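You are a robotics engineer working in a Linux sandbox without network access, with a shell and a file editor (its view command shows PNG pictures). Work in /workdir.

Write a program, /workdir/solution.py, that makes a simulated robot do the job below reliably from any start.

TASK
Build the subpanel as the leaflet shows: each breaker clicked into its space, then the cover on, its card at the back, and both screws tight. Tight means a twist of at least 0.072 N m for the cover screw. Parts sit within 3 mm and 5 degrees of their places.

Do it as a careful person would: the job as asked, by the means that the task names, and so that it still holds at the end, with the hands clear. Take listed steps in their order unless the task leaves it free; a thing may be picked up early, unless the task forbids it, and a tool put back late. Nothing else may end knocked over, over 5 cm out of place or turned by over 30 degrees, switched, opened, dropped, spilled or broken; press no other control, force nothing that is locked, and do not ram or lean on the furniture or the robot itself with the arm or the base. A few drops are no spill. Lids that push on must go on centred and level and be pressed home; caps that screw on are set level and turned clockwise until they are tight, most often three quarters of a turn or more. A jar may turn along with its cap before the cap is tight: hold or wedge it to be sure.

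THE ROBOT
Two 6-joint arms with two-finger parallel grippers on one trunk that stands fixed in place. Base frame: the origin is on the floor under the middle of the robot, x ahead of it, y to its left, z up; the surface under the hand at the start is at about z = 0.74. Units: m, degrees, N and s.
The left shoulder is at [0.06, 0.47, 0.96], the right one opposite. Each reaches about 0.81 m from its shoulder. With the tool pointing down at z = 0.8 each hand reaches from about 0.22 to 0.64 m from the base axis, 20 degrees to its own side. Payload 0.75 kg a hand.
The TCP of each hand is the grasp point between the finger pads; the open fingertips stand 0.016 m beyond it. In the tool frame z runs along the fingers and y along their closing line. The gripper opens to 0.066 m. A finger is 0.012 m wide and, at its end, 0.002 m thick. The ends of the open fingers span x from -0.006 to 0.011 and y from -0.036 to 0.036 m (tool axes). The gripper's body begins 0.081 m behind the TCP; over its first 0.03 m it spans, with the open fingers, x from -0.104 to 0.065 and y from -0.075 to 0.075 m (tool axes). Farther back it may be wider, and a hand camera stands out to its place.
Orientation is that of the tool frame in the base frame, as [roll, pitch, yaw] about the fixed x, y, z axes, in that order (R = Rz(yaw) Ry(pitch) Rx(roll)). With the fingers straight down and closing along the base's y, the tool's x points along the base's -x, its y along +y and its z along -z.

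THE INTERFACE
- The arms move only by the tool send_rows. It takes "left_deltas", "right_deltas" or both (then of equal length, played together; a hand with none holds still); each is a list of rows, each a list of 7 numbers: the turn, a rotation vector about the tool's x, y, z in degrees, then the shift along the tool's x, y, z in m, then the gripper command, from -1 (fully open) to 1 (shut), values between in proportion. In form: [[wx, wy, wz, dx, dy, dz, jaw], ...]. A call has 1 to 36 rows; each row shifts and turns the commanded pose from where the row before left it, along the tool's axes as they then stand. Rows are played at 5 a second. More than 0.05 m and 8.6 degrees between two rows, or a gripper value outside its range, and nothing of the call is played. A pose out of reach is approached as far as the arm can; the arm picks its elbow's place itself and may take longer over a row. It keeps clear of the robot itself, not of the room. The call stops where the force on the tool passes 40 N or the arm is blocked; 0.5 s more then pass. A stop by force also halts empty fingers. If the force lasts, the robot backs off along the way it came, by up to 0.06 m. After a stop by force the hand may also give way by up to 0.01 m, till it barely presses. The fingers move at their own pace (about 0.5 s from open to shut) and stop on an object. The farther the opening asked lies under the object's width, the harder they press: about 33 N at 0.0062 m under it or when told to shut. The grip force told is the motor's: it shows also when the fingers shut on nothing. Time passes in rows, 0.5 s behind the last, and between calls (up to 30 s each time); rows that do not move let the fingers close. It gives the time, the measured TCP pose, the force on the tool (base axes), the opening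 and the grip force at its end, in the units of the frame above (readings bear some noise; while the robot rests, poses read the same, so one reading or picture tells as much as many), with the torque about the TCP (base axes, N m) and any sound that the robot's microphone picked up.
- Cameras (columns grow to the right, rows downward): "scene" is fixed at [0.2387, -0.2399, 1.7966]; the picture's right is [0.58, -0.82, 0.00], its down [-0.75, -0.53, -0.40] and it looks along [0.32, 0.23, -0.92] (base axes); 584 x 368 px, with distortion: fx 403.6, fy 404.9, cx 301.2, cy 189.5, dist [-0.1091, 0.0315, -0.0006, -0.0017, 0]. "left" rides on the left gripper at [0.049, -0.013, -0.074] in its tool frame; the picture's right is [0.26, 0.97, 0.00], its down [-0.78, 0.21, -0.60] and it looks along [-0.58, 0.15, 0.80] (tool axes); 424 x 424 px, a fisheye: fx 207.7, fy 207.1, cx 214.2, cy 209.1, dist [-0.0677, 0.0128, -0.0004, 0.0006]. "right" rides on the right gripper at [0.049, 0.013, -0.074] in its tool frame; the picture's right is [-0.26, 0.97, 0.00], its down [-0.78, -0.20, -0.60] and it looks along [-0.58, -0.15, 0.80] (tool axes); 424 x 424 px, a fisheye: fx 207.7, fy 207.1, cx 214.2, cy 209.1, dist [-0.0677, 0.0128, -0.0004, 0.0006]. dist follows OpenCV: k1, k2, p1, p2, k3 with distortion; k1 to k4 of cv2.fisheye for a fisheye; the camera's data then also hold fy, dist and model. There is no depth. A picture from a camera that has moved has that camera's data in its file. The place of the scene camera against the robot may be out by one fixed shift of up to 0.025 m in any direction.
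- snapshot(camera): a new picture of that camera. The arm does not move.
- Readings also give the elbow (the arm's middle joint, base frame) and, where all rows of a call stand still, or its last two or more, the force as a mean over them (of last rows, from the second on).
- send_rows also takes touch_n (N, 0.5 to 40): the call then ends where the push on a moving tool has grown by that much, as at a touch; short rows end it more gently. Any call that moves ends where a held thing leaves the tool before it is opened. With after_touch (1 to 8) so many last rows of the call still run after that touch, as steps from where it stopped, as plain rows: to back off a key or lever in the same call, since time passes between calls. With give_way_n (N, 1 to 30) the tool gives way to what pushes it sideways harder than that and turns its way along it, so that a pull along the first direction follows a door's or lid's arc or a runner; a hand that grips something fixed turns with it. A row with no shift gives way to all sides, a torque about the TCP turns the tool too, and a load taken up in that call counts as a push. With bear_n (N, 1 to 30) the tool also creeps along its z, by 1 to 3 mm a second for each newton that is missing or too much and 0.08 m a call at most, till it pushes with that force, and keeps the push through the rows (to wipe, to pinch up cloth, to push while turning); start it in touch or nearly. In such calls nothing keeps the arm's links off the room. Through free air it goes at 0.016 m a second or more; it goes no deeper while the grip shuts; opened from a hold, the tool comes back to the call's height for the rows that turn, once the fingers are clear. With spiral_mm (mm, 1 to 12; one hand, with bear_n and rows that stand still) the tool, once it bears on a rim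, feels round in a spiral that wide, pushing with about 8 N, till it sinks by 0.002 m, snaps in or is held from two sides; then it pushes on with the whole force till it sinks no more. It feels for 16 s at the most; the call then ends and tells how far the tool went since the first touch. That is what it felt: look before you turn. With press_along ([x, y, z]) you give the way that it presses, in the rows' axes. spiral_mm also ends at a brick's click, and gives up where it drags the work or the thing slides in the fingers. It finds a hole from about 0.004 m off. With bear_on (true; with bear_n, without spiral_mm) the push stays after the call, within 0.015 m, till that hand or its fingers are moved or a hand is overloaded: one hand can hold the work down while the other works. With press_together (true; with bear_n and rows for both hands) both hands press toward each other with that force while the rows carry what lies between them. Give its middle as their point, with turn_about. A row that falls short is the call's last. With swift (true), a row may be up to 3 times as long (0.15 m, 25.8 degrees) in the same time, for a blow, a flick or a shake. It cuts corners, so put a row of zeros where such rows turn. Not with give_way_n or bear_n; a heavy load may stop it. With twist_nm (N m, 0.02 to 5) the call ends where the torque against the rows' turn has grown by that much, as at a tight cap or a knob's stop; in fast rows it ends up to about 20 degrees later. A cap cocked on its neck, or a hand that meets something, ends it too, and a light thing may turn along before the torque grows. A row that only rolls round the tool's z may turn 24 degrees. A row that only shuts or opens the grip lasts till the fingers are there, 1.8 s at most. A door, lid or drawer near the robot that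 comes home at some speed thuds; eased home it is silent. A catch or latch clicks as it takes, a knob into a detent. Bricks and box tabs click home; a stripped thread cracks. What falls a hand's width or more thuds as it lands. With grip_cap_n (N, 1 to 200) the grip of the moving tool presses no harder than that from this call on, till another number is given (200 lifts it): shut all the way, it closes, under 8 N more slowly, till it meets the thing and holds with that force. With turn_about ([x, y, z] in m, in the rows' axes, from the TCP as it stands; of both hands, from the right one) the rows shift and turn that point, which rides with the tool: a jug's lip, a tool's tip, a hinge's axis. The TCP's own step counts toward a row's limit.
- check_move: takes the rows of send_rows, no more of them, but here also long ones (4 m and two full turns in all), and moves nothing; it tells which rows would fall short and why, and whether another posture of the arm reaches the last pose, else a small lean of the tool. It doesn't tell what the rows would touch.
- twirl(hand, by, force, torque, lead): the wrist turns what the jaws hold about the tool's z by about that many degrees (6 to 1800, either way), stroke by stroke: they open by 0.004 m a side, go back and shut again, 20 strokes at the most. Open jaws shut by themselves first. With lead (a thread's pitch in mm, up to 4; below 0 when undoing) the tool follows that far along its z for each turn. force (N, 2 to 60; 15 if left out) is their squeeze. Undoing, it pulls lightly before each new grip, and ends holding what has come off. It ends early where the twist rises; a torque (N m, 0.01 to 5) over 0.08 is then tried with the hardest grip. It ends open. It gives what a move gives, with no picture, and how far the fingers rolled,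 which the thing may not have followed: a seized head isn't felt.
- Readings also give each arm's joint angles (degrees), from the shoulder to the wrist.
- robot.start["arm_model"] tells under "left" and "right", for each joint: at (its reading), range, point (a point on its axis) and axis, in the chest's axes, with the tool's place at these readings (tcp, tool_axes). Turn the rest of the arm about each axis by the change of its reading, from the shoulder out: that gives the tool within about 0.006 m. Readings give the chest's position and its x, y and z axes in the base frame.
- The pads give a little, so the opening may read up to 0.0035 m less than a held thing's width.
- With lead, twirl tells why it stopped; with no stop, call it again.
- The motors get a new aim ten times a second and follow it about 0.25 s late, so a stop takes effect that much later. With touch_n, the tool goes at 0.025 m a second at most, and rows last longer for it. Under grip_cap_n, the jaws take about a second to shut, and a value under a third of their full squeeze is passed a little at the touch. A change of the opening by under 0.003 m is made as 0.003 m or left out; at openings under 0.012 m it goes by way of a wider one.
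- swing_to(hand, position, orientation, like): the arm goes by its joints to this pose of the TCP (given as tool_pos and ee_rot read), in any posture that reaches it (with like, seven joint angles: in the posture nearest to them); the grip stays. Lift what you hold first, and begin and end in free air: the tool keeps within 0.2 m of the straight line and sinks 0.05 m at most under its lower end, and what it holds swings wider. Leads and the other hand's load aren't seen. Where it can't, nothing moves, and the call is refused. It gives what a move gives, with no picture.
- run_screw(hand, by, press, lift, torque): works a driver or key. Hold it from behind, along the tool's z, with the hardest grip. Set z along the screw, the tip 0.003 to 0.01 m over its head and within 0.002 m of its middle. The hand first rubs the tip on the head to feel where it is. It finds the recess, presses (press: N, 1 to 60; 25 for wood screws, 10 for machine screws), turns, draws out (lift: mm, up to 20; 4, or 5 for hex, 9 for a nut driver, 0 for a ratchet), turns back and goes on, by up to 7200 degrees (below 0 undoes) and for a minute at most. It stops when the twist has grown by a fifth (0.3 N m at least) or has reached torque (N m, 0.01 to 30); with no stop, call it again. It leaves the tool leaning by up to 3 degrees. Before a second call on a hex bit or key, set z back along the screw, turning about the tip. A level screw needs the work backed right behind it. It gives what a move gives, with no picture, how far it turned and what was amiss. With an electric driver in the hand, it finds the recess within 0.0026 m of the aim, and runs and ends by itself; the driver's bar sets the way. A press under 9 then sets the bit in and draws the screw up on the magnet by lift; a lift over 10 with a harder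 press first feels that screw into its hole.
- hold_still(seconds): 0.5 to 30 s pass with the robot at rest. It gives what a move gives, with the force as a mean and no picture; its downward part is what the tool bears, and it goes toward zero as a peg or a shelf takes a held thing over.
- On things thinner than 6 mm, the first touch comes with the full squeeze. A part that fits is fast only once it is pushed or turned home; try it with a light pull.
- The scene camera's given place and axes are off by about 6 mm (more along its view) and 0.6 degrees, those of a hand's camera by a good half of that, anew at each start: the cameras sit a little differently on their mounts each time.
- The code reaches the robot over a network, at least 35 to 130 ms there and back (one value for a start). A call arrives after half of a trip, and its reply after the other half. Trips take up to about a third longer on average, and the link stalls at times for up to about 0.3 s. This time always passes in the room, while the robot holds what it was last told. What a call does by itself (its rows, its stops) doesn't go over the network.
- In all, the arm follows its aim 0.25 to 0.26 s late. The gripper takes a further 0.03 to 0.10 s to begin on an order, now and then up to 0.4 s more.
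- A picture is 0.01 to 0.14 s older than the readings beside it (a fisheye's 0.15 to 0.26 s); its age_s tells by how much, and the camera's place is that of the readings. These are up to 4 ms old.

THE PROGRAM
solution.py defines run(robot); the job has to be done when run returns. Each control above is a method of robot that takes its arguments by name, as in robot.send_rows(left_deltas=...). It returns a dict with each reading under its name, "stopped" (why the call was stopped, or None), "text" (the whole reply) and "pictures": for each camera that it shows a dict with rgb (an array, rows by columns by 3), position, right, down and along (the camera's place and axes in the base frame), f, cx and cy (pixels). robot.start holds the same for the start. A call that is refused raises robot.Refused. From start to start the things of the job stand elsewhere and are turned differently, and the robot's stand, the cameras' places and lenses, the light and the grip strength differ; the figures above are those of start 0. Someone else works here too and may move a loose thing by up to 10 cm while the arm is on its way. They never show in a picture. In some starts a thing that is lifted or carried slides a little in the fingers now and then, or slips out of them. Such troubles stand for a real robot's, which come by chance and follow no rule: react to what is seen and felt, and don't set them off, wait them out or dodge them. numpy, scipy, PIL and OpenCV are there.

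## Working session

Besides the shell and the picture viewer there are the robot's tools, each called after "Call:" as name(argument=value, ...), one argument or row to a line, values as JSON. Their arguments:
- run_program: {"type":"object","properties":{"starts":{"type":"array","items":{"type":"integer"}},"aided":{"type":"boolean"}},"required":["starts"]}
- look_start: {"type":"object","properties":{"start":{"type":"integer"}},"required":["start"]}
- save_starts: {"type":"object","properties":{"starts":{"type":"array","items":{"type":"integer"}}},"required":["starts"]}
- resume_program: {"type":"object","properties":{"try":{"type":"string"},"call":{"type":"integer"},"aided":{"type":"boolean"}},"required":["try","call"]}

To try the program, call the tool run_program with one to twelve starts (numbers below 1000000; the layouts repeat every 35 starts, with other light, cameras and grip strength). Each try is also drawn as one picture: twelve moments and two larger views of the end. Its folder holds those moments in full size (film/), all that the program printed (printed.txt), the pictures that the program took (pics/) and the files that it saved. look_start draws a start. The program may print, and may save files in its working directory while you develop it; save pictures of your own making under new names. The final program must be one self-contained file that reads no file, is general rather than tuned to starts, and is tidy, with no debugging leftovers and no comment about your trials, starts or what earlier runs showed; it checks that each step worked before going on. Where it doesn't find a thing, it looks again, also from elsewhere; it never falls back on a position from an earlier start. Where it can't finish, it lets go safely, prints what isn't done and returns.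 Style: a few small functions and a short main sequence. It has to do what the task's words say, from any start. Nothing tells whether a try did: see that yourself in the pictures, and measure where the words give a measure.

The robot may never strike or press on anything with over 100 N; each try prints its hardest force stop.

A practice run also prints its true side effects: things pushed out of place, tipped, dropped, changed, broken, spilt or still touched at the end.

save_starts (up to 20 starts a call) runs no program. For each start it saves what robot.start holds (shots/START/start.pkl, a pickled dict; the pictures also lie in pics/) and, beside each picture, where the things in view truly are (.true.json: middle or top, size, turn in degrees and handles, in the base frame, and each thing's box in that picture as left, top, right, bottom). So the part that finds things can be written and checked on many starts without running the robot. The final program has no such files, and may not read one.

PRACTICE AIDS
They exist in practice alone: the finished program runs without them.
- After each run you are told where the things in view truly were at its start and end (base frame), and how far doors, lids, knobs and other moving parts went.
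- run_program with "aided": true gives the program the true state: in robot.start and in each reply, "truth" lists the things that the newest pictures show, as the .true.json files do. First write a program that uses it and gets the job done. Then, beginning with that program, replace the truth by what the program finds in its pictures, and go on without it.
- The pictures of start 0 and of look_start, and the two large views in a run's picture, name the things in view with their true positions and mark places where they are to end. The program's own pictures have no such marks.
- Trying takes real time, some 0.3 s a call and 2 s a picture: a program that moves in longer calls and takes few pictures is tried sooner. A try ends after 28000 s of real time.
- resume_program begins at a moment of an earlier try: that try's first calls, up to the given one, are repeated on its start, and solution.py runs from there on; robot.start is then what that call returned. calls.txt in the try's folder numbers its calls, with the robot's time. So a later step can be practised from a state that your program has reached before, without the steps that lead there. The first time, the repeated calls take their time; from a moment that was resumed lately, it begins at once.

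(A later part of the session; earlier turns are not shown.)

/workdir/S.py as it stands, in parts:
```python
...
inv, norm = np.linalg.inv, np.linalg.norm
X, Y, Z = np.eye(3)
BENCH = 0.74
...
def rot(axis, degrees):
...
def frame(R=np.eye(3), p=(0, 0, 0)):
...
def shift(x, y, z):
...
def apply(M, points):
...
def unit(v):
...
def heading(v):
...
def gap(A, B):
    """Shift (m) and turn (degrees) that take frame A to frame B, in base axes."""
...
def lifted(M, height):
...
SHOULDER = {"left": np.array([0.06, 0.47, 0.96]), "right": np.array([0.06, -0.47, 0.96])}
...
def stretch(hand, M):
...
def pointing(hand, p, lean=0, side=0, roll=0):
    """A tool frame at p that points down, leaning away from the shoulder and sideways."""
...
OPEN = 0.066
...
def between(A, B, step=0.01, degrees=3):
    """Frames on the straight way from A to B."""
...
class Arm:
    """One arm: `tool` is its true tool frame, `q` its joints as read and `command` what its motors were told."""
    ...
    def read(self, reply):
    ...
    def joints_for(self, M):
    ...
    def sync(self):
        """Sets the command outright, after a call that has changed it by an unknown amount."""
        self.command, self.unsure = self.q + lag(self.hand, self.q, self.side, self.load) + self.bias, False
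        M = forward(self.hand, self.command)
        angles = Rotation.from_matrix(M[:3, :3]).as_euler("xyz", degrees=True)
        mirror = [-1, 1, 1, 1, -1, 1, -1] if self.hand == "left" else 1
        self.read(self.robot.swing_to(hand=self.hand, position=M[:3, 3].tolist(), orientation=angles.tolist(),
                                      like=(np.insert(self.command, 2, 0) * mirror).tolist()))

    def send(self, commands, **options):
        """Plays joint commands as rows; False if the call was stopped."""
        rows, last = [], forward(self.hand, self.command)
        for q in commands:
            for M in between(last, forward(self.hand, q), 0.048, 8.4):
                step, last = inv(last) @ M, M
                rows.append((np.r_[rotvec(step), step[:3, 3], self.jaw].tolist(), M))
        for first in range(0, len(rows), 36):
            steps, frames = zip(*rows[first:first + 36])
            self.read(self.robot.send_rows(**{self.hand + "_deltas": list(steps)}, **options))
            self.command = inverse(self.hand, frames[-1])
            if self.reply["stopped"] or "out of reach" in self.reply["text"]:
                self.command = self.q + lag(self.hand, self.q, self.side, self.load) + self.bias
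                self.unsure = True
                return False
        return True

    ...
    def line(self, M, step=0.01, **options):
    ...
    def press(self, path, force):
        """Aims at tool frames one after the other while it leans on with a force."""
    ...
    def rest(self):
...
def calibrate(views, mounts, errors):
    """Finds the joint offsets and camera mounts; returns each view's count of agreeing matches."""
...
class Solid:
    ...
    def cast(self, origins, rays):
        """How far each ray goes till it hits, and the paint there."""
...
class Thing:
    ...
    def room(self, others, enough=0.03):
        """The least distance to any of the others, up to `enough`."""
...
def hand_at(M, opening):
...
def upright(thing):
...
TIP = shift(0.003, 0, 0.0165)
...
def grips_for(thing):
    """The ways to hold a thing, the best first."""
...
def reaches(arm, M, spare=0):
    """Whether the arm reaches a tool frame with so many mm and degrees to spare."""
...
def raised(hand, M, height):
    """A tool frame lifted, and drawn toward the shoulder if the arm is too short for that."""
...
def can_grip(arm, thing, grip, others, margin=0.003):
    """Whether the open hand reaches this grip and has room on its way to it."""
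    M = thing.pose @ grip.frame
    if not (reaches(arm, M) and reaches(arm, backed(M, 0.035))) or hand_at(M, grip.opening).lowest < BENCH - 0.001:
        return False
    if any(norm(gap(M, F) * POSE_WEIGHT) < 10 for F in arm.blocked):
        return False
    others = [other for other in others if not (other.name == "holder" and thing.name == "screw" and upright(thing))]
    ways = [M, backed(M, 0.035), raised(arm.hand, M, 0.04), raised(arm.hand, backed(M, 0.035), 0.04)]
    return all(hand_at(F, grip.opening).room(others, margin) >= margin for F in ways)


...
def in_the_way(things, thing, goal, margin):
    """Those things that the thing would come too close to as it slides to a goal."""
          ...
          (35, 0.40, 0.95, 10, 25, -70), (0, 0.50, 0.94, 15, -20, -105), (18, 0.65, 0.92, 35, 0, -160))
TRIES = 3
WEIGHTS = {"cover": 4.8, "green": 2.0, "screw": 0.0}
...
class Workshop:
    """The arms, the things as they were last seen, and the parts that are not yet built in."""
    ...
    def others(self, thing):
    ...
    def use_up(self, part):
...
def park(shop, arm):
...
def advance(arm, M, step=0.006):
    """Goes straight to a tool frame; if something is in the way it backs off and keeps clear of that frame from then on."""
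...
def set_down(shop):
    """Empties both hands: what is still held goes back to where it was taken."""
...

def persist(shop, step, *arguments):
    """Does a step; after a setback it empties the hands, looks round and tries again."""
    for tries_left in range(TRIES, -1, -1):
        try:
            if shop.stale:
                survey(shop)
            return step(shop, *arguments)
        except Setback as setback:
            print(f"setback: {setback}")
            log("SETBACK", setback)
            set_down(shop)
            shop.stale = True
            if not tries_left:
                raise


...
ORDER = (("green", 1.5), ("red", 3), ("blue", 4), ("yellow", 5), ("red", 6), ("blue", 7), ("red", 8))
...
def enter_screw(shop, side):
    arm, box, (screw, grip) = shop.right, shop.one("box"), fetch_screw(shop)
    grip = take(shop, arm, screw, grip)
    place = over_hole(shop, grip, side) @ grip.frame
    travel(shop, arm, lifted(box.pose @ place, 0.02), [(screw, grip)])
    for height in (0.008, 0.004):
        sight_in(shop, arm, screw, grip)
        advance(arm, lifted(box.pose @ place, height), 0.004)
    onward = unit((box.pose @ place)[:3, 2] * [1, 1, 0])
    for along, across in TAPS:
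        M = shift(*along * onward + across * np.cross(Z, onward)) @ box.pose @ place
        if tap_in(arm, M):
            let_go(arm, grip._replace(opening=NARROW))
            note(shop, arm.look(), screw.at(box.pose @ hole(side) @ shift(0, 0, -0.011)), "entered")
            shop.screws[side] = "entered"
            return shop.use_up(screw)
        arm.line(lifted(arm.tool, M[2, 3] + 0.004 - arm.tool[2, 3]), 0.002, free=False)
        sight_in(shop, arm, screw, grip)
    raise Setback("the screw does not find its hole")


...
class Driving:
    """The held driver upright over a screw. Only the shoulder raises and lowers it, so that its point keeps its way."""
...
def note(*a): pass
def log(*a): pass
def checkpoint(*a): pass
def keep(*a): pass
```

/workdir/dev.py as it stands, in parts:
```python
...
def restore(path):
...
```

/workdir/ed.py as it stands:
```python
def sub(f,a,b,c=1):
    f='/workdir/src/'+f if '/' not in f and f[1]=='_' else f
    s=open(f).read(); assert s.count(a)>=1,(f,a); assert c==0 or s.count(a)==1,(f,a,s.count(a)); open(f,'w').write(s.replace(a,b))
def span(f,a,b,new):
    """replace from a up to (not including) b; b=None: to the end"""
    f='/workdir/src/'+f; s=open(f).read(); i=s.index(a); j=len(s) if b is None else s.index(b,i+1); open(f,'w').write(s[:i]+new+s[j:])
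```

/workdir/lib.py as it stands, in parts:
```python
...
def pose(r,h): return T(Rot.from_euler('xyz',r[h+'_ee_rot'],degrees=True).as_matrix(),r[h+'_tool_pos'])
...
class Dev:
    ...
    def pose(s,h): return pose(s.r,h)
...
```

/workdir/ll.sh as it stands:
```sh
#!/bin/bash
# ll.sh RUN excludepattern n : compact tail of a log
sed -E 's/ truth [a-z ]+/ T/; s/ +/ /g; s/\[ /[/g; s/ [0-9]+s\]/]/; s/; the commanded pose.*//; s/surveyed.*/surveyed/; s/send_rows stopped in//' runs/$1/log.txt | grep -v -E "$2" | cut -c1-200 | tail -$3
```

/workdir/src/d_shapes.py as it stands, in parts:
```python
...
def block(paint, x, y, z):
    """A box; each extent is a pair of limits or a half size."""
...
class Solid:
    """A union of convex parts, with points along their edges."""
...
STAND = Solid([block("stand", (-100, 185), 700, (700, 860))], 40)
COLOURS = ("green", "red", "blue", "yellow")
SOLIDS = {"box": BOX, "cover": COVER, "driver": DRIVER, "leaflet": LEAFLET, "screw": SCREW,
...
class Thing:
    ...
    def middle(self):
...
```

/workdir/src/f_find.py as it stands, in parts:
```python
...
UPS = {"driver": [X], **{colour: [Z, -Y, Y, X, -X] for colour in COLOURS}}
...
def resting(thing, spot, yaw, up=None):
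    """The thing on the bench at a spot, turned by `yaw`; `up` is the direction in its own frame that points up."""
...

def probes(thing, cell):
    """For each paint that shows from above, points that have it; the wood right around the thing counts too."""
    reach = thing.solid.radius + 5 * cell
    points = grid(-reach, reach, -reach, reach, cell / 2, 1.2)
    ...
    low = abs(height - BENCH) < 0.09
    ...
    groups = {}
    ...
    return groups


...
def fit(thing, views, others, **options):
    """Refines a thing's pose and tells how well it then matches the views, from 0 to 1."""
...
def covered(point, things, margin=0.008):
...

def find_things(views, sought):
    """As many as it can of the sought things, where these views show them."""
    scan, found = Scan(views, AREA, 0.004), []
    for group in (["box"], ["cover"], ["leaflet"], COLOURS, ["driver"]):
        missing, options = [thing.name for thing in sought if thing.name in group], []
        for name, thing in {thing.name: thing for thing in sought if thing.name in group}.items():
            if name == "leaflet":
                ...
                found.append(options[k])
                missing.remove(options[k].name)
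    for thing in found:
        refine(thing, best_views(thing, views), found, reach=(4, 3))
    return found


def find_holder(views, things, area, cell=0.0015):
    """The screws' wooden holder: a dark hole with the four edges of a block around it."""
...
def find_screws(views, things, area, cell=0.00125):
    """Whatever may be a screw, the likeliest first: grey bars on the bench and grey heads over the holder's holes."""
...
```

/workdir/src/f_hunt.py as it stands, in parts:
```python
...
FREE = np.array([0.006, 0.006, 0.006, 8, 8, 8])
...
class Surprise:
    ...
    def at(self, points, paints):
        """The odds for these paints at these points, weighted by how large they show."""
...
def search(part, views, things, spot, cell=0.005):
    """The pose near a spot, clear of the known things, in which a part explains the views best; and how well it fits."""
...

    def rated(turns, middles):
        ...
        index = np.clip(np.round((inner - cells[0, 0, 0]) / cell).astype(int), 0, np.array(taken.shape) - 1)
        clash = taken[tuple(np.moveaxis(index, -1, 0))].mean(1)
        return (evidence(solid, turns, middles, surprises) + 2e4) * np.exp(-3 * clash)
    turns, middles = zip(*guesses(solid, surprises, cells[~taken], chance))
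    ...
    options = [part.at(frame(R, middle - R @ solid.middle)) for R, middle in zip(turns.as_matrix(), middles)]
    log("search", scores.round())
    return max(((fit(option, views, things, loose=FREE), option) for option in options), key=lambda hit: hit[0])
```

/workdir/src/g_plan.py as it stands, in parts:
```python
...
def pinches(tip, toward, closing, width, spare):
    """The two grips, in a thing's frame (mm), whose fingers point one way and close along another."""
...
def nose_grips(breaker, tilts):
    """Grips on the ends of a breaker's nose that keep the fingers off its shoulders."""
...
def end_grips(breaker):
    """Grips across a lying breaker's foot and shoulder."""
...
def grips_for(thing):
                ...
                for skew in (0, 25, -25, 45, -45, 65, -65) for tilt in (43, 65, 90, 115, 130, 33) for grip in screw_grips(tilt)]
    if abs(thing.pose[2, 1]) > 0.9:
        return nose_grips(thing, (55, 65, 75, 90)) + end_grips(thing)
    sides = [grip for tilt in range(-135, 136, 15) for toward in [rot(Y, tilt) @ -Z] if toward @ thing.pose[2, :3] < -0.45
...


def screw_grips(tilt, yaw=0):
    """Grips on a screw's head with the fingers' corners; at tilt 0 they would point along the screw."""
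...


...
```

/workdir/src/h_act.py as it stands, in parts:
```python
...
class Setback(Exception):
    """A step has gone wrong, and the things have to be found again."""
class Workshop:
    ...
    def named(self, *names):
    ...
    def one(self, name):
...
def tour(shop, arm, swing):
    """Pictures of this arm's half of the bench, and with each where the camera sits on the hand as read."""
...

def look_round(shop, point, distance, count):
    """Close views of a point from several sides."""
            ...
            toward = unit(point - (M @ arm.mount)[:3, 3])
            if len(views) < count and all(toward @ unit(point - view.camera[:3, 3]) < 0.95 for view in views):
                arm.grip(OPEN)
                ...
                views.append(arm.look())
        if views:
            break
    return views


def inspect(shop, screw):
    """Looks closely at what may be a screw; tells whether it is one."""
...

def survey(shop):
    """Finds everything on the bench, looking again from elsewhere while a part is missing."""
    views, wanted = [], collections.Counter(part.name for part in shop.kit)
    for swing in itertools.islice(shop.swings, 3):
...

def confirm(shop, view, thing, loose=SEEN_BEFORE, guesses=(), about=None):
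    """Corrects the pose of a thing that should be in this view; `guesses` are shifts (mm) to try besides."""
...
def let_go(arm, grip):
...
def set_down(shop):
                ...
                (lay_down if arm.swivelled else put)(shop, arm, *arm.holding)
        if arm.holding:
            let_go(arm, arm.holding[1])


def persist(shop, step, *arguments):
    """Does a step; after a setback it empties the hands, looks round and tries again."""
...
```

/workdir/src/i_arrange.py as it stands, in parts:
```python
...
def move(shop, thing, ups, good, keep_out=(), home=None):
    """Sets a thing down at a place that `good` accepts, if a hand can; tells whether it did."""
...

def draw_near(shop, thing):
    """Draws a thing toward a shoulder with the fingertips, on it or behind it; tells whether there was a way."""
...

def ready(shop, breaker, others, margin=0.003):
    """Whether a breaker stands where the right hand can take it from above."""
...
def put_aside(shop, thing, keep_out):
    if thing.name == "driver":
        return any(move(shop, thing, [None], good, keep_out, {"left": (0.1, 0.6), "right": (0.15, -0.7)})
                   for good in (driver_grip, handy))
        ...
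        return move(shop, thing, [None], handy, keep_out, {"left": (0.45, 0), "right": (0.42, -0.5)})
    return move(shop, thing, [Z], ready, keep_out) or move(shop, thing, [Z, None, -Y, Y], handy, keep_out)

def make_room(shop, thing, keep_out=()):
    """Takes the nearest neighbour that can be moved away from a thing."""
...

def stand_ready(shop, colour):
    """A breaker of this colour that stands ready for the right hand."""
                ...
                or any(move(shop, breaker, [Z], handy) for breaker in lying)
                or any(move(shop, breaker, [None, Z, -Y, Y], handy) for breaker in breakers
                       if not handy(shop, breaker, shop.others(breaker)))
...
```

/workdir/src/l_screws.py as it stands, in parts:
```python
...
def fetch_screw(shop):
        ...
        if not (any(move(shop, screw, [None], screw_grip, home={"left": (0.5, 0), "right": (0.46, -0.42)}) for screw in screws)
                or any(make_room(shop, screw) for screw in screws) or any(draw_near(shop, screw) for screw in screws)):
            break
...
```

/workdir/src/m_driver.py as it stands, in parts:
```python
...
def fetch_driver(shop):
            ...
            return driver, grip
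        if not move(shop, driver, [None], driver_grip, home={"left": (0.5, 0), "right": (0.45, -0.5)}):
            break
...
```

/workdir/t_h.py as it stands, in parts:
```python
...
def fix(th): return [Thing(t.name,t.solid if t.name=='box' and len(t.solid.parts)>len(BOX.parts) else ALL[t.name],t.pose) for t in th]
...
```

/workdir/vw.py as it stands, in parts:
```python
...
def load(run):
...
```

View /workdir/v/a.png

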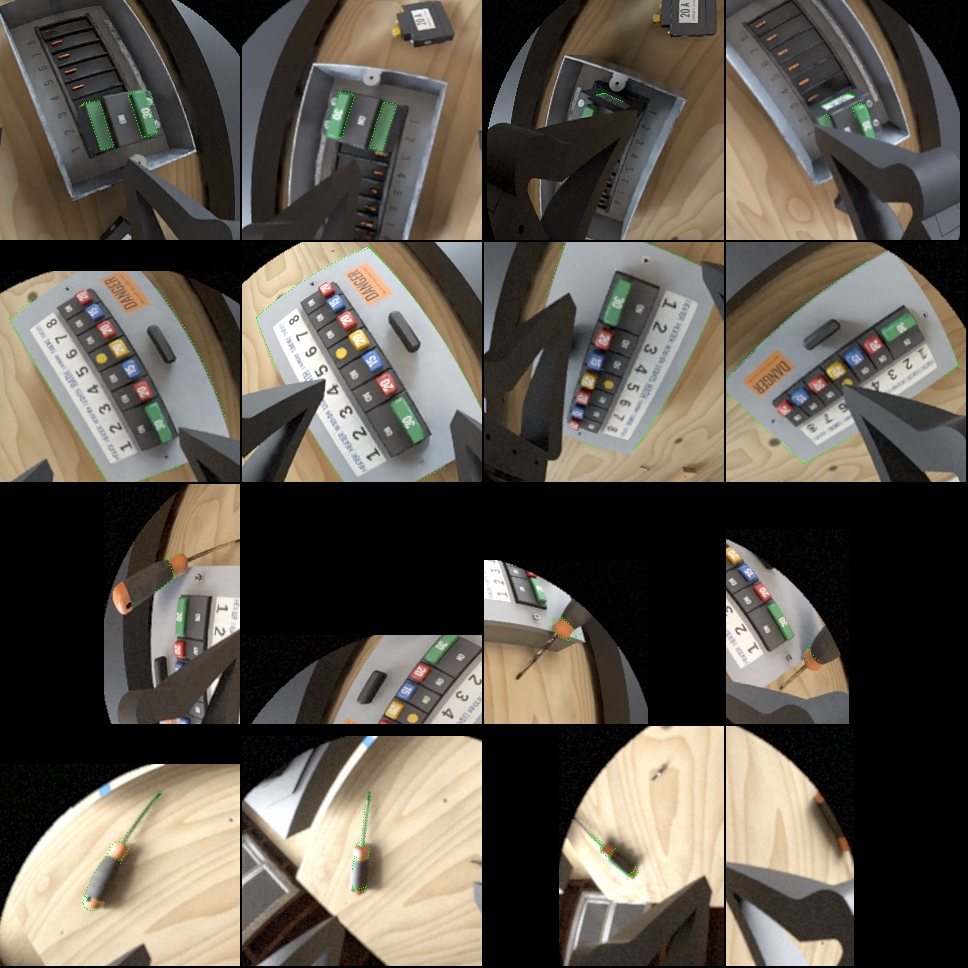

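```bash
cd /workdir; export OMP_NUM_THREADS=1; python3 - <<'E'
from ed import *
sub('f_hunt.py','''        clash = taken[tuple(np.moveaxis(index, -1, 0))].mean(1)
''','''        clash = taken[tuple(np.moveaxis(index, -1, 0))].mean(1) + (part.name == "cover") * (turns.apply(Z)[:, 2] < 0.3)
''')
sub('f_hunt.py','''    log("search", scores.round())
    return max(((fit(option, views, things, loose=FREE), option) for option in options), key=lambda hit: hit[0])
''','''    log("search", scores.round())
    match, best = max(((fit(option, views, things, loose=FREE), option) for option in options), key=lambda hit: hit[0])
    if part.name == "driver":
        best.pose = best.pose @ frame(rot(Z, heading(best.pose[2])))
    flat = resting(best.at(frame(Rotation.align_vectors([Z], [top_side(best)])[0].as_matrix()) @ best.pose), best.middle, 0)
    return match, flat if fit(flat, views, things) > 0.9 * match else best
''')
sub('f_find.py','''def probes(thing, cell):''','''def top_side(thing):
    """Where that side of a thing points which would be on top if it came to rest."""
    return max((thing.pose[:3, :3] @ up for up in UPS.get(thing.name, [Z])), key=Z.dot)


def astray(thing):
    """Whether a thing lies on or against another, and not flat on the bench."""
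    return thing.lowest > BENCH + 0.003 or top_side(thing)[2] < 0.998


def probes(thing, cell):''')
sub('f_find.py','''def find_things(views, sought):
    """As many as it can of the sought things, where these views show them."""''','''def find_things(views, sought, before):
    """As many as it can of the sought things, where these views show them. Box and leaflet may be hidden where they were."""''')
sub('f_find.py','''        missing, options = [thing.name for thing in sought if thing.name in group], []
''','''        missing = [thing.name for thing in sought if thing.name in group]
        options = [thing.at(thing.pose) for thing in before if thing.name in missing and not astray(thing)]
''')
sub('f_find.py','''                missing.remove(options[k].name)
''','''                missing.remove(options[k].name)
        found += [thing for thing in before if thing.name in missing and thing.name in ("box", "leaflet")]
''')
sub('h_act.py','def look_round(shop, point, distance, count):','def look_round(shop, point, distance, count, apart=18):')
sub('h_act.py','''            if len(views) < count and all(toward @ unit(point - view.camera[:3, 3]) < 0.95 for view in views):''',
'''            if len(views) < count and all(toward @ unit(point - view.camera[:3, 3]) < np.cos(np.radians(apart)) for view in views):''')
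sub('h_act.py','''        if views:
            break
    return views
''','''        if len(views) > count / 2:
            break
    return views
''')
span('h_act.py','def survey(shop):','def confirm(','''def hunt(shop, part, spots):
    """Looks closely at some spots for a part that may lie on, in or against other things."""
    known = shop.things
    for spot in np.multiply(spots, [1, 1, 0]) + BENCH * Z:
        shop.things = known + [Thing("unknown", UNKNOWN, shift(*spot))]
        views = look_round(shop, spot + 0.04 * Z, 0.23, 7, 27)
        match, thing = search(part, views, known, spot) if views else (0, None)
        shop.things = known
        for view in views:
            note(shop, view, thing, "hunt", match)
        if match > 0.25:
            return known.append(thing)


def missing(shop, names):
    return [part for number, part in enumerate(shop.kit) if part.name in names
            and len(shop.named(part.name)) <= [other.name for other in shop.kit[:number]].count(part.name)]


def survey(shop):
    """Finds everything on the bench, looking again from elsewhere while a part is missing."""
    views, before = [], shop.things
    for swing in itertools.islice(shop.swings, 3):
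        views += tour(shop, shop.right, swing) + tour(shop, shop.left, swing)
        if not shop.calibrated:
            errors = {arm.hand: arm.error for arm in shop.arms}
            calibrate(views, {arm.hand: arm.mount for arm in shop.arms}, errors)
            shop.right.error, shop.left.error, shop.calibrated = errors["right"], errors["left"], True
        shop.things = find_things(views, shop.kit, before) + [Thing("stand", STAND, np.eye(4))]
        for part in missing(shop, ("cover", "driver", *COLOURS)) if before else ():
            gone = [thing.middle for thing in before if thing.name == part.name and not covered(thing.middle, shop.named(part.name))]
            hunt(shop, part, gone + [shop.one("box").middle])
        if not missing(shop, ("box", "cover", "driver", *COLOURS)):
            break
    shop.middle = shop.one("box").middle[1] if shop.middle is None else shop.middle
    shop.things += find_holder(views, shop.things, (0.4, 0.8, shop.middle - 0.55, shop.middle + 0.55))
    for screw in find_screws(views, shop.things, (0.2, 0.82, shop.middle - 0.6, shop.middle + 0.6))[:6]:
        if missing(shop, ["screw"]) and inspect(shop, screw):
            shop.things.append(screw)
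    shop.stale = False
    keep(views, shop)
    log("surveyed", *[(t.name, t.middle.round(3)) for t in shop.things])


''')
sub('d_shapes.py','COLOURS = (','UNKNOWN = Solid([block("unknown", 110, 110, (0, 130))], 40)\nCOLOURS = (')
sub('h_act.py','''        if arm.holding:
            let_go(arm, arm.holding[1])
''','''        if arm.holding:
            thing, grip, _ = arm.holding
            thing.pose = arm.tool @ inv(grip.frame)
            let_go(arm, grip)
''')
span('g_plan.py','''    if abs(thing.pose[2, 1]) > 0.9:
        return nose_grips''','def screw_grips','''    sides = [grip for x in (0, 22, -22) for tilt in range(-135, 136, 15) for toward in [rot(Y, tilt) @ -Z]
             for grip in pinches((x, 0, 38) + 5 * toward, toward, Y, 2000 * thing.solid.half[1], 16)]
    standing, lying = nose_grips(thing, (0, 20, 35, 50)) + sides, nose_grips(thing, (55, 65, 75, 90)) + end_grips(thing)
    return [grip for grip in (lying + standing if abs(thing.pose[2, 1]) > 0.7 else standing + lying)
            if grip.frame[:3, 2] @ thing.pose[2, :3] < -0.45]


''')
sub('i_arrange.py','move(shop, thing, [None], good, keep_out, {"left": (0.1','move(shop, thing, [X], good, keep_out, {"left": (0.1')
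sub('i_arrange.py','move(shop, thing, [Z, None, -Y, Y], handy, keep_out)','move(shop, thing, UPS[thing.name], handy, keep_out)')
sub('i_arrange.py','move(shop, breaker, [None, Z, -Y, Y], handy)','move(shop, breaker, [-Y, Y, Z, X, -X], handy)')
sub('m_driver.py','move(shop, driver, [None], driver_grip','move(shop, driver, [X], driver_grip')
sub('i_arrange.py','''def stand_ready(shop, colour):''','''def pick_up_strays(shop):
    """Sets whatever has fallen onto other things back on the bench."""
    for thing in shop.named("driver", *COLOURS):
        if astray(thing) and not (put_aside(shop, thing, []) or make_room(shop, thing) and put_aside(shop, thing, [])):
            raise Setback(f"the fallen {thing.name} cannot be taken")


def stand_ready(shop, colour):''')
sub('h_act.py','''                survey(shop)
            return step(''','''                survey(shop)
                pick_up_strays(shop)
            return step(''')
E
python3 build.py; grep -n "\-Y, Y\|\[None\]" src/*.py | cut -c1-150; ./ll.sh 035_start2 'confirm|inspect|down 0|press ' 32
```

```text
src/f_find.py:14:UPS = {"driver": [X], **{colour: [Z, -Y, Y, X, -X] for colour in COLOURS}}
src/f_hunt.py:34:        depth, paint = solid.cast(origins, -bearing[None])
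src/i_arrange.py:106:        return move(shop, thing, [None], handy, keep_out, {"left": (0.45, 0), "right": (0.42, -0.5)})
src/i_arrange.py:145:                or any(move(shop, breaker, [-Y, Y, Z, X, -X], handy) for breaker in breakers
src/l_screws.py:43:        if not (any(move(shop, screw, [None], screw_grip, home={"left": (0.5, 0), "right": (0.46, -0.42)}) for screw in screws)
[567] taken red 0.0433 [1.3 -0. 0.9 0. -0.3 0.2]
[569] held red 0.6558 [-0.2 0.2 2. -0. -0.1 0.2] v74 T[3.6 -5.6 -1.3] tilt 0
[573] held red 0.7476 [-0.2 -0.1 0.7 0.2 0.1 -0.3] v76 T[3.3 -4.7 -1.8] tilt 0
[585] !! send_rows heard: snap
[589] CHECKPOINT b6
[598] taken blue 0.0433 [-0. 1. -1.9 0.1 0.5 0.2]
[600] held blue 0.828 [-1.4 -1.6 -2.2 0.6 0.8 -0.4] v80 T[8. -3.4 0.9] tilt 1
[614] taken blue 0.0431 [0.9 -0.4 -0.1 0.1 -0.7 -0.5]
[617] !!  row 6 (right hand): the held thing left the tool
[617] SETBACK the right arm was stopped on its way
[718] surveyed
[718] SETBACK no blue breaker can be taken
[814] surveyed
[814] SETBACK no blue breaker can be taken
[910] surveyed
[910] SETBACK no blue breaker can be taken
[910] Traceback (most recent call last):
 File "/workdir/dev.py", line 58, in run
 try: f(begin(robot))
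 ~^^^^^^^^^^^^^^
 File "solution.py", line 9, in run
 persist(shop,insert_breaker,c,s);checkpoint(shop,f'b{s}')
 ~~~~~~~^^^^^^^^^^^^^^^^^^^^^^^^^
 File "/workdir/S.py", line 1341, in persist
 return step(shop, *arguments)
 File "/workdir/S.py", line 1577, in insert_breaker
 arm, breaker, box = shop.right, stand_ready(shop, colour), shop.one("box")
 ~~~~~~~~~~~^^^^^^^^^^^^^^
 File "/workdir/S.py", line 1490, in stand_ready
 raise Setback(f"no {colour} breaker can be taken")
S.Setback: no blue breaker can be taken
```

```bash
cd /workdir; export OMP_NUM_THREADS=1; cat > t_f.py <<'E'
import dev,S,pickle
from dev import *
from t_h import fix
shop=dev.restore('035_start2/cp_b6')
V,m,e,T,th,kit=pickle.load(open('runs/035_start2/survey5.pkl','rb'));shop.things=fix(th)
print([(t.name,t.middle.round(3).tolist(),t.pose[2,:3].round(2).tolist(),round(heading(t.pose[:3,0]))) for t in shop.things],[len(a.blocked) for a in shop.arms])
print([(t['name'],t['centre'],t['tilt']) for t in T if 'single' in t['name'] and t['centre'][2]<.79][-3:])
for b in shop.named('blue'):
  for arm in shop.arms:
    for g in grips_for(b)[:16]:
        M=b.pose@g.frame;h=hand_at(M,g.opening)
        print(arm.hand,round(stretch(arm.hand,M),3),arm.joints_for(M).round(0),int(reaches(arm,M)),round(h.lowest-BENCH,4),[(o.name,round(h.room([o])*1000,1)) for o in shop.others(b) if h.room([o])<0.02],can_grip(arm,b,g,shop.others(b)))
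E
python3 t_f.py | cut -c1-600 | head -40
```

```text
[('box', [0.322, -0.092, 0.788], [-0.0, 0.0, 1.0], -4), ('cover', [0.71, 0.285, 0.755], [0.0, -0.0, 1.0], 177), ('leaflet', [0.822, -0.148, 0.874], [-0.02, 0.01, 1.0], -8), ('blue', [0.45, -0.042, 0.753], [0.0, 1.0, 0.0], -164), ('red', [0.521, 0.319, 0.781], [0.0, 0.0, 1.0], -168), ('stand', [0.042, 0.0, 0.78], [0.0, 0.0, 1.0], 0), ('holder', [0.601, -0.421, 0.75], [0.0, 0.0, 1.0], 180), ('screw', [0.718, -0.407, 0.744], [-0.99, 0.0, 0.14], 4), ('screw', [0.651, -0.507, 0.744], [-0.99, -0.0, 0.14], -178)] [0, 0]
[('single breaker', [0.532, 0.312, 0.782], 0), ('single breaker', [0.455, -0.049, 0.752], 90)]
right 0.672 [ 59.  82.  11. -29. 111. -49.] 0 0.0058 [('box', np.float64(-11.9))] False
right 0.668 [ 58.  82.  11. -30. 111. 130.] 0 0.0058 [('box', np.float64(-9.5))] False
right 0.65 [ 57.  80.  11. -22. 105. -50.] 0 0.0063 [('box', np.float64(-7.3))] False
right 0.646 [ 56.  80.  11. -22. 105. 130.] 0 0.0063 [('box', np.float64(-7.3))] False
right 0.628 [ 54.  79.  11. -15. 100. -51.] 0 0.007 [('box', np.float64(-9.2))] False
right 0.625 [ 54.  79.  11. -15. 100. 129.] 0 0.007 [('box', np.float64(-9.2))] False
right 0.598 [ 50.  69.  29.  -3.  82. -54.] 0 0.0083 [('box', np.float64(-11.5))] False
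right 0.595 [ 50.  68.  33.  -3.  80. 126.] 0 0.0083 [('box', np.float64(-11.5))] False
right 0.463 [ 55.  42.  92. -44.  29.  75.] 1 0.0059 [('box', np.float64(-18.1))] False
right 0.459 [  56.   42.   93.  -45.   29. -104.] 1 0.0059 [('box', np.float64(-25.9))] False
right 0.699 [ 41.  81.  11.  11. 116.  30.] 0 0.0058 [] False
right 0.694 [  41.   81.   11.   11.  116. -150.] 0 0.0058 [] False
right 0.489 [ 53.  44.  84. -22.  39.  52.] 1 0.0068 [('box', np.float64(-13.2))] False
right 0.485 [  53.   43.   85.  -23.   38. -127.] 1 0.0068 [('box', np.float64(-21.5))] False
right 0.668 [ 42.  80.  11.   6. 108.  29.] 0 0.0068 [] False
right 0.663 [  42.   79.   11.    6.  108. -150.] 0 0.0068 [] False
left 0.506 [ -48.   50.   77.  -38.   22. -124.] 1 0.0058 [('box', np.float64(-11.9))] False
left 0.511 [-48.  50.  76. -36.  23.  54.] 1 0.0058 [('box', np.float64(-9.5))] False
left 0.534 [ -49.   53.   67.  -17.   35. -145.] 1 0.0063 [('box', np.float64(-7.3))] False
left 0.539 [-49.  53.  65. -16.  36.  34.] 1 0.0063 [('box', np.float64(-7.3))] False
left 0.564 [ -51.   58.   53.   -7.   51. -154.] 1 0.007 [('box', np.float64(-9.2))] False
left 0.569 [-51.  59.  51.  -7.  53.  25.] 1 0.007 [('box', np.float64(-9.2))] False
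left 0.611 [ -53.   78.   11.    0.   87. -160.] 0 0.0083 [('box', np.float64(-11.5))] False
left 0.616 [-53.  78.  11.   0.  87.  20.] 0 0.0083 [('box', np.float64(-11.5))] False
left 0.62 [-66.  81.  11.  30.  80. -85.] 0 0.0059 [('box', np.float64(-18.1))] False
left 0.619 [-66.  81.  11.  30.  80.  94.] 0 0.0059 [('box', np.float64(-25.9))] False
left 0.716 [-44.  81.  11. -26. 100. -63.] 0 0.0058 [] False
left 0.713 [-44.  81.  11. -26. 100. 116.] 0 0.0058 [] False
left 0.625 [-63.  80.  11.  20.  82. -81.] 0 0.0068 [('box', np.float64(-13.2))] False
left 0.624 [-63.  80.  11.  20.  82.  99.] 0 0.0068 [('box', np.float64(-21.5))] False
left 0.699 [-46.  80.  11. -17.  95. -64.] 0 0.0068 [] False
left 0.696 [-46.  79.  11. -18.  95. 115.] 0 0.0068 [] False
```

```bash
cd /workdir; export OMP_NUM_THREADS=1; python3 - <<'E'
from ed import *
span('i_arrange.py','def draw_near(shop, thing):','def ready(','''def freeing_ways(shop, thing):
    """Shifts for a thing that has no grip: first those that give it some, then those toward a shoulder."""
    others, rated = shop.others(thing), []
    for length, angle in itertools.product((0.05, 0.09), range(0, 360, 15)):
        way = shift(*length * rot(Z, angle)[:, 0])
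        there = thing.at(way @ thing.pose)
        if (there.middle[0] > 0.24 and abs(there.middle[1] - shop.middle) < 0.6
                and (astray(thing) or not in_the_way(others, thing, there.pose, 0.005))):
            grips = sum(can_grip(arm, there, grip, others, 0.01) for arm in shop.arms for grip in grips_for(there)[:36])
            rated.append((min(norm(there.middle - at) for at in SHOULDER.values()) - 0.03 * min(grips, 8), way))
    return [way for _, way in sorted(rated, key=lambda option: option[0])]


def shove(shop, thing):
    """Slides a thing with the fingertips pressed on top of it; tells whether there was a way."""
    others, tips = shop.others(thing), [thing.middle]
    if thing.name == "cover":
        tips = apply(thing.pose, np.array([(x, y, 0) for x in (-0.05, 0.05) for y in (-0.075, 0.075)]))
    tips = [tip + (0.1 - thing.solid.cast(apply(inv(thing.pose), tip + 0.1 * Z), -thing.pose[2:3, :3])[0]) * Z for tip in tips]
    for way, arm, tip, (roll, slant, lean) in itertools.product(
            freeing_ways(shop, thing), shop.arms, tips, itertools.product((0, 90, -90), (0, 25, -25), (20, 35, 50, 5))):
        M = lifted(pointing(arm.hand, tip, lean, slant, roll) @ inv(TIP), 0.006 * np.sin(np.radians(lean)))
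        if all(reaches(arm, F, 3) and hand_at(F, 0).lowest > tip[2] - 0.004 and hand_at(F, 0).room(others) > 0.003
               for F in [M] + between(M, way @ M, 0.03)):
            arm.grip(0)
            travel(shop, arm, lifted(M, 0.025))
            advance(arm, lifted(M, 0.01))
            if arm.line(M, 0.004, free=False):
                arm.press([M] * 3 + between(M, way @ M, 0.006), -(3.5 + 1.6 * WEIGHTS.get(thing.name, 1.0)) * Z)
            log("shoved", thing.name, way[:2, 3], gap(way @ M, arm.tool) * [1000, 1000, 1000, 1, 1, 1], arm.force)
            arm.line(raised(arm.hand, arm.tool, 0.03), free=False)
            survey(shop)
            return True
    return False


''')
for f in ('i_arrange.py','k_cover.py','l_screws.py'): sub(f,'draw_near','shove',0)
sub('i_arrange.py','any(shove(shop, breaker) for breaker in lying)','any(shove(shop, breaker) for breaker in breakers)')
span('i_arrange.py','def pick_up_strays','def stand_ready','''def pick_up_strays(shop):
    """Sets whatever has fallen onto other things back on the bench."""
    for _ in range(6):
        strays = [thing for thing in shop.named("driver", *COLOURS) if astray(thing)]
        if not strays:
            return
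        if not any(way_out(thing) for way_out in (lambda thing: put_aside(shop, thing, []), lambda thing: make_room(shop, thing),
                                                  lambda thing: shove(shop, thing)) for thing in strays):
            break
    raise Setback("a fallen part cannot be taken")


''')
span('i_arrange.py','        if not any(way_out','            break\n    raise Setback("a fallen','''        if not (any(put_aside(shop, thing, []) for thing in strays)
                or any(make_room(shop, thing) or shove(shop, thing) for thing in strays)):
''')
sub('m_driver.py','''        if not move(shop, driver, [X], driver_grip, home={"left": (0.5, 0), "right": (0.45, -0.5)}):''','''        if not (move(shop, driver, [X], driver_grip, home={"left": (0.5, 0), "right": (0.45, -0.5)})
                or make_room(shop, driver) or shove(shop, driver)):''')
E
python3 build.py; cat > t_f.py <<'E'
import dev,S,pickle,time
from dev import *
from t_h import fix
shop=dev.restore('035_start2/cp_b6')
V,m,e,T,th,kit=pickle.load(open('runs/035_start2/survey5.pkl','rb'));shop.things=fix(th)
class Done(Exception): pass
def travel(shop,arm,M,*a):
    import inspect;L=inspect.currentframe().f_back.f_locals
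    print(arm.hand,L['way'][:2,3],L['tip'],L['lean'],L['slant'],L['roll'],arm.joints_for(M));raise Done
S.travel=travel;S.Arm.grip=lambda *a:0
t=time.time()
try: print(shove(shop,shop.one('blue')))
except Done: print(time.time()-t)
E
python3 t_f.py
```

```text
left [0.045  0.0779] [ 0.4499 -0.0417  0.7659] 20 -25 90 [-45.0215  61.4662  42.0992 -31.0537  60.194  112.3363]
0.777825117111206
```

```bash
cd /workdir; export OMP_NUM_THREADS=1; python3 - <<'E'
from ed import *
sub('g_plan.py','''    others = [other for other in others if not (other.name == "holder" and thing.name == "screw" and upright(thing))]
''','''    M = lifted(M, 0.004 * (thing.name == "screw"))
''')
sub('h_act.py','TRIES = 3','TRIES = 4')
sub('b_arm.py','''        self.read(self.robot.swing_to(hand=self.hand, position=M[:3, 3].tolist(), orientation=angles.tolist(),
                                      like=(np.insert(self.command, 2, 0) * mirror).tolist()))
''','''        with contextlib.suppress(self.robot.Refused):
            self.read(self.robot.swing_to(hand=self.hand, position=M[:3, 3].tolist(), orientation=angles.tolist(),
                                          like=(np.insert(self.command, 2, 0) * mirror).tolist()))
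''')
sub('b_arm.py','''            self.read(self.robot.send_rows(**{self.hand + "_deltas": list(steps)}, **options))
''','''            try:
                self.read(self.robot.send_rows(**{self.hand + "_deltas": list(steps)}, **options))
            except self.robot.Refused as refusal:
                log("REFUSED", refusal)
                return False
''')
open('src/n_main.py','w').write('''

# ---------------------------------------------------------------- the job

KIT = ("box", "cover", "leaflet", "driver", "screw", "screw", *[colour for colour, _ in ORDER])
STEPS = [*[(f"the {colour} breaker at space {int(space)}", insert_breaker, colour, space) for colour, space in ORDER],
         ("the cover", put_cover_on), ("the screws", screw_cover)]


def run(robot):
    shop = Workshop(robot, KIT)
    for number, (_, step, *arguments) in enumerate(STEPS):
        if not persist(shop, step, *arguments):
            print("not done:", ", ".join(what for what, *_ in STEPS[number:]))
            break
        checkpoint(shop, number)
    for arm in shop.arms:
        park(shop, arm)
''')
span('h_act.py','def persist(',None,'''def persist(shop, step, *arguments):
    """Does a step; after a setback it empties the hands, looks round and tries again. Tells whether it got done."""
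    for _ in range(TRIES):
        try:
            if shop.stale:
                survey(shop)
                pick_up_strays(shop)
            step(shop, *arguments)
            return True
        except Setback as setback:
            log("SETBACK", setback)
            set_down(shop)
            shop.stale = True
    return False
''')
sub('h_act.py','TRIES = 4','TRIES = 5')
sub('l_screws.py','''            return shop.use_up(screw)
''','''            shop.use_up(screw)
            return checkpoint(shop, f"in{side}")
''')
E
cat > bundle.py <<'E'
"""bundle.py MAIN.py : self-contained solution.py with the dev harness"""
import sys,os
os.system('python3 /workdir/build.py')
out='import sys,types\n'
for n in ('S','dev'):
    out+=f"_m=sys.modules['{n}']=types.ModuleType('{n}');exec(compile({open(f'/workdir/{n}.py').read()!r},'/workdir/{n}.py','exec'),_m.__dict__)\n"
open('/workdir/solution.py','w').write(out+open(sys.argv[1]).read())
E
cat > m_drop.py <<'E'
import S,dev,os
from dev import *
START=int(os.getcwd().split('start')[-1].split('_')[0]) if 'start' in os.getcwd() else 0
DROPS=START in (36,39,41,42,43,46)
rng=np.random.default_rng(START)
def drop(arm,M,what):
    arm.line(M);o=arm.opening;arm.grip(min(OPEN,o+.02));arm.rest();arm.grip(0);log('FORCED DROP',what,M[:3,3],arm.opening)
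    raise Setback('forced drop')
def patch():
    click_in,lower_cover,aim=S.click_in,S.lower_cover,S.Driving.aim
    todo=set(rng.choice(7,3,replace=False).tolist())|{'cover','driver'}
    def c(shop,breaker,grip,seat):
        n=7-sum(k.name in COLOURS for k in shop.kit)
        if n in todo:
            todo.remove(n);drop(shop.right,shift(rng.uniform(-.03,.07),rng.uniform(-.06,.04),rng.uniform(0,.02))@shop.right.tool,breaker.name)
        return click_in(shop,breaker,grip,seat)
    def l(shop,cover,grip):
        if 'cover' in todo:
            todo.remove('cover');drop(shop.left,shift(rng.uniform(-.01,.04),rng.uniform(0,.1),.01)@shop.left.tool,'cover')
        return lower_cover(shop,cover,grip)
    def a(self,offset):
        if 'driver' in todo:
            todo.remove('driver');drop(self.arm,shift(.01,rng.uniform(-.02,.02),0)@self.arm.tool,'driver')
        return aim(self,offset)
    S.click_in,S.lower_cover,S.Driving.aim=c,l,a
@guarded
def run(robot):
    if DROPS: patch()
    S.run(robot)
E
python3 bundle.py m_drop.py; python3 -c "
import importlib.util,sys
sp=importlib.util.spec_from_file_location('x','/workdir/solution.py');m=importlib.util.module_from_spec(sp);sp.loader.exec_module(m);print(m.run,m.S.STEPS[0])"; python3 -m pyflakes S.py 2>&1 | head -5; python3 t_dry.py | grep -c X
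```

```text
<function guarded.<locals>.run at 0x7fdfa8798540> ('the green breaker at space 1', <function insert_breaker at 0x7fdfa877e340>, 'green', 1.5)
python3.13: No module named pyflakes
0
```

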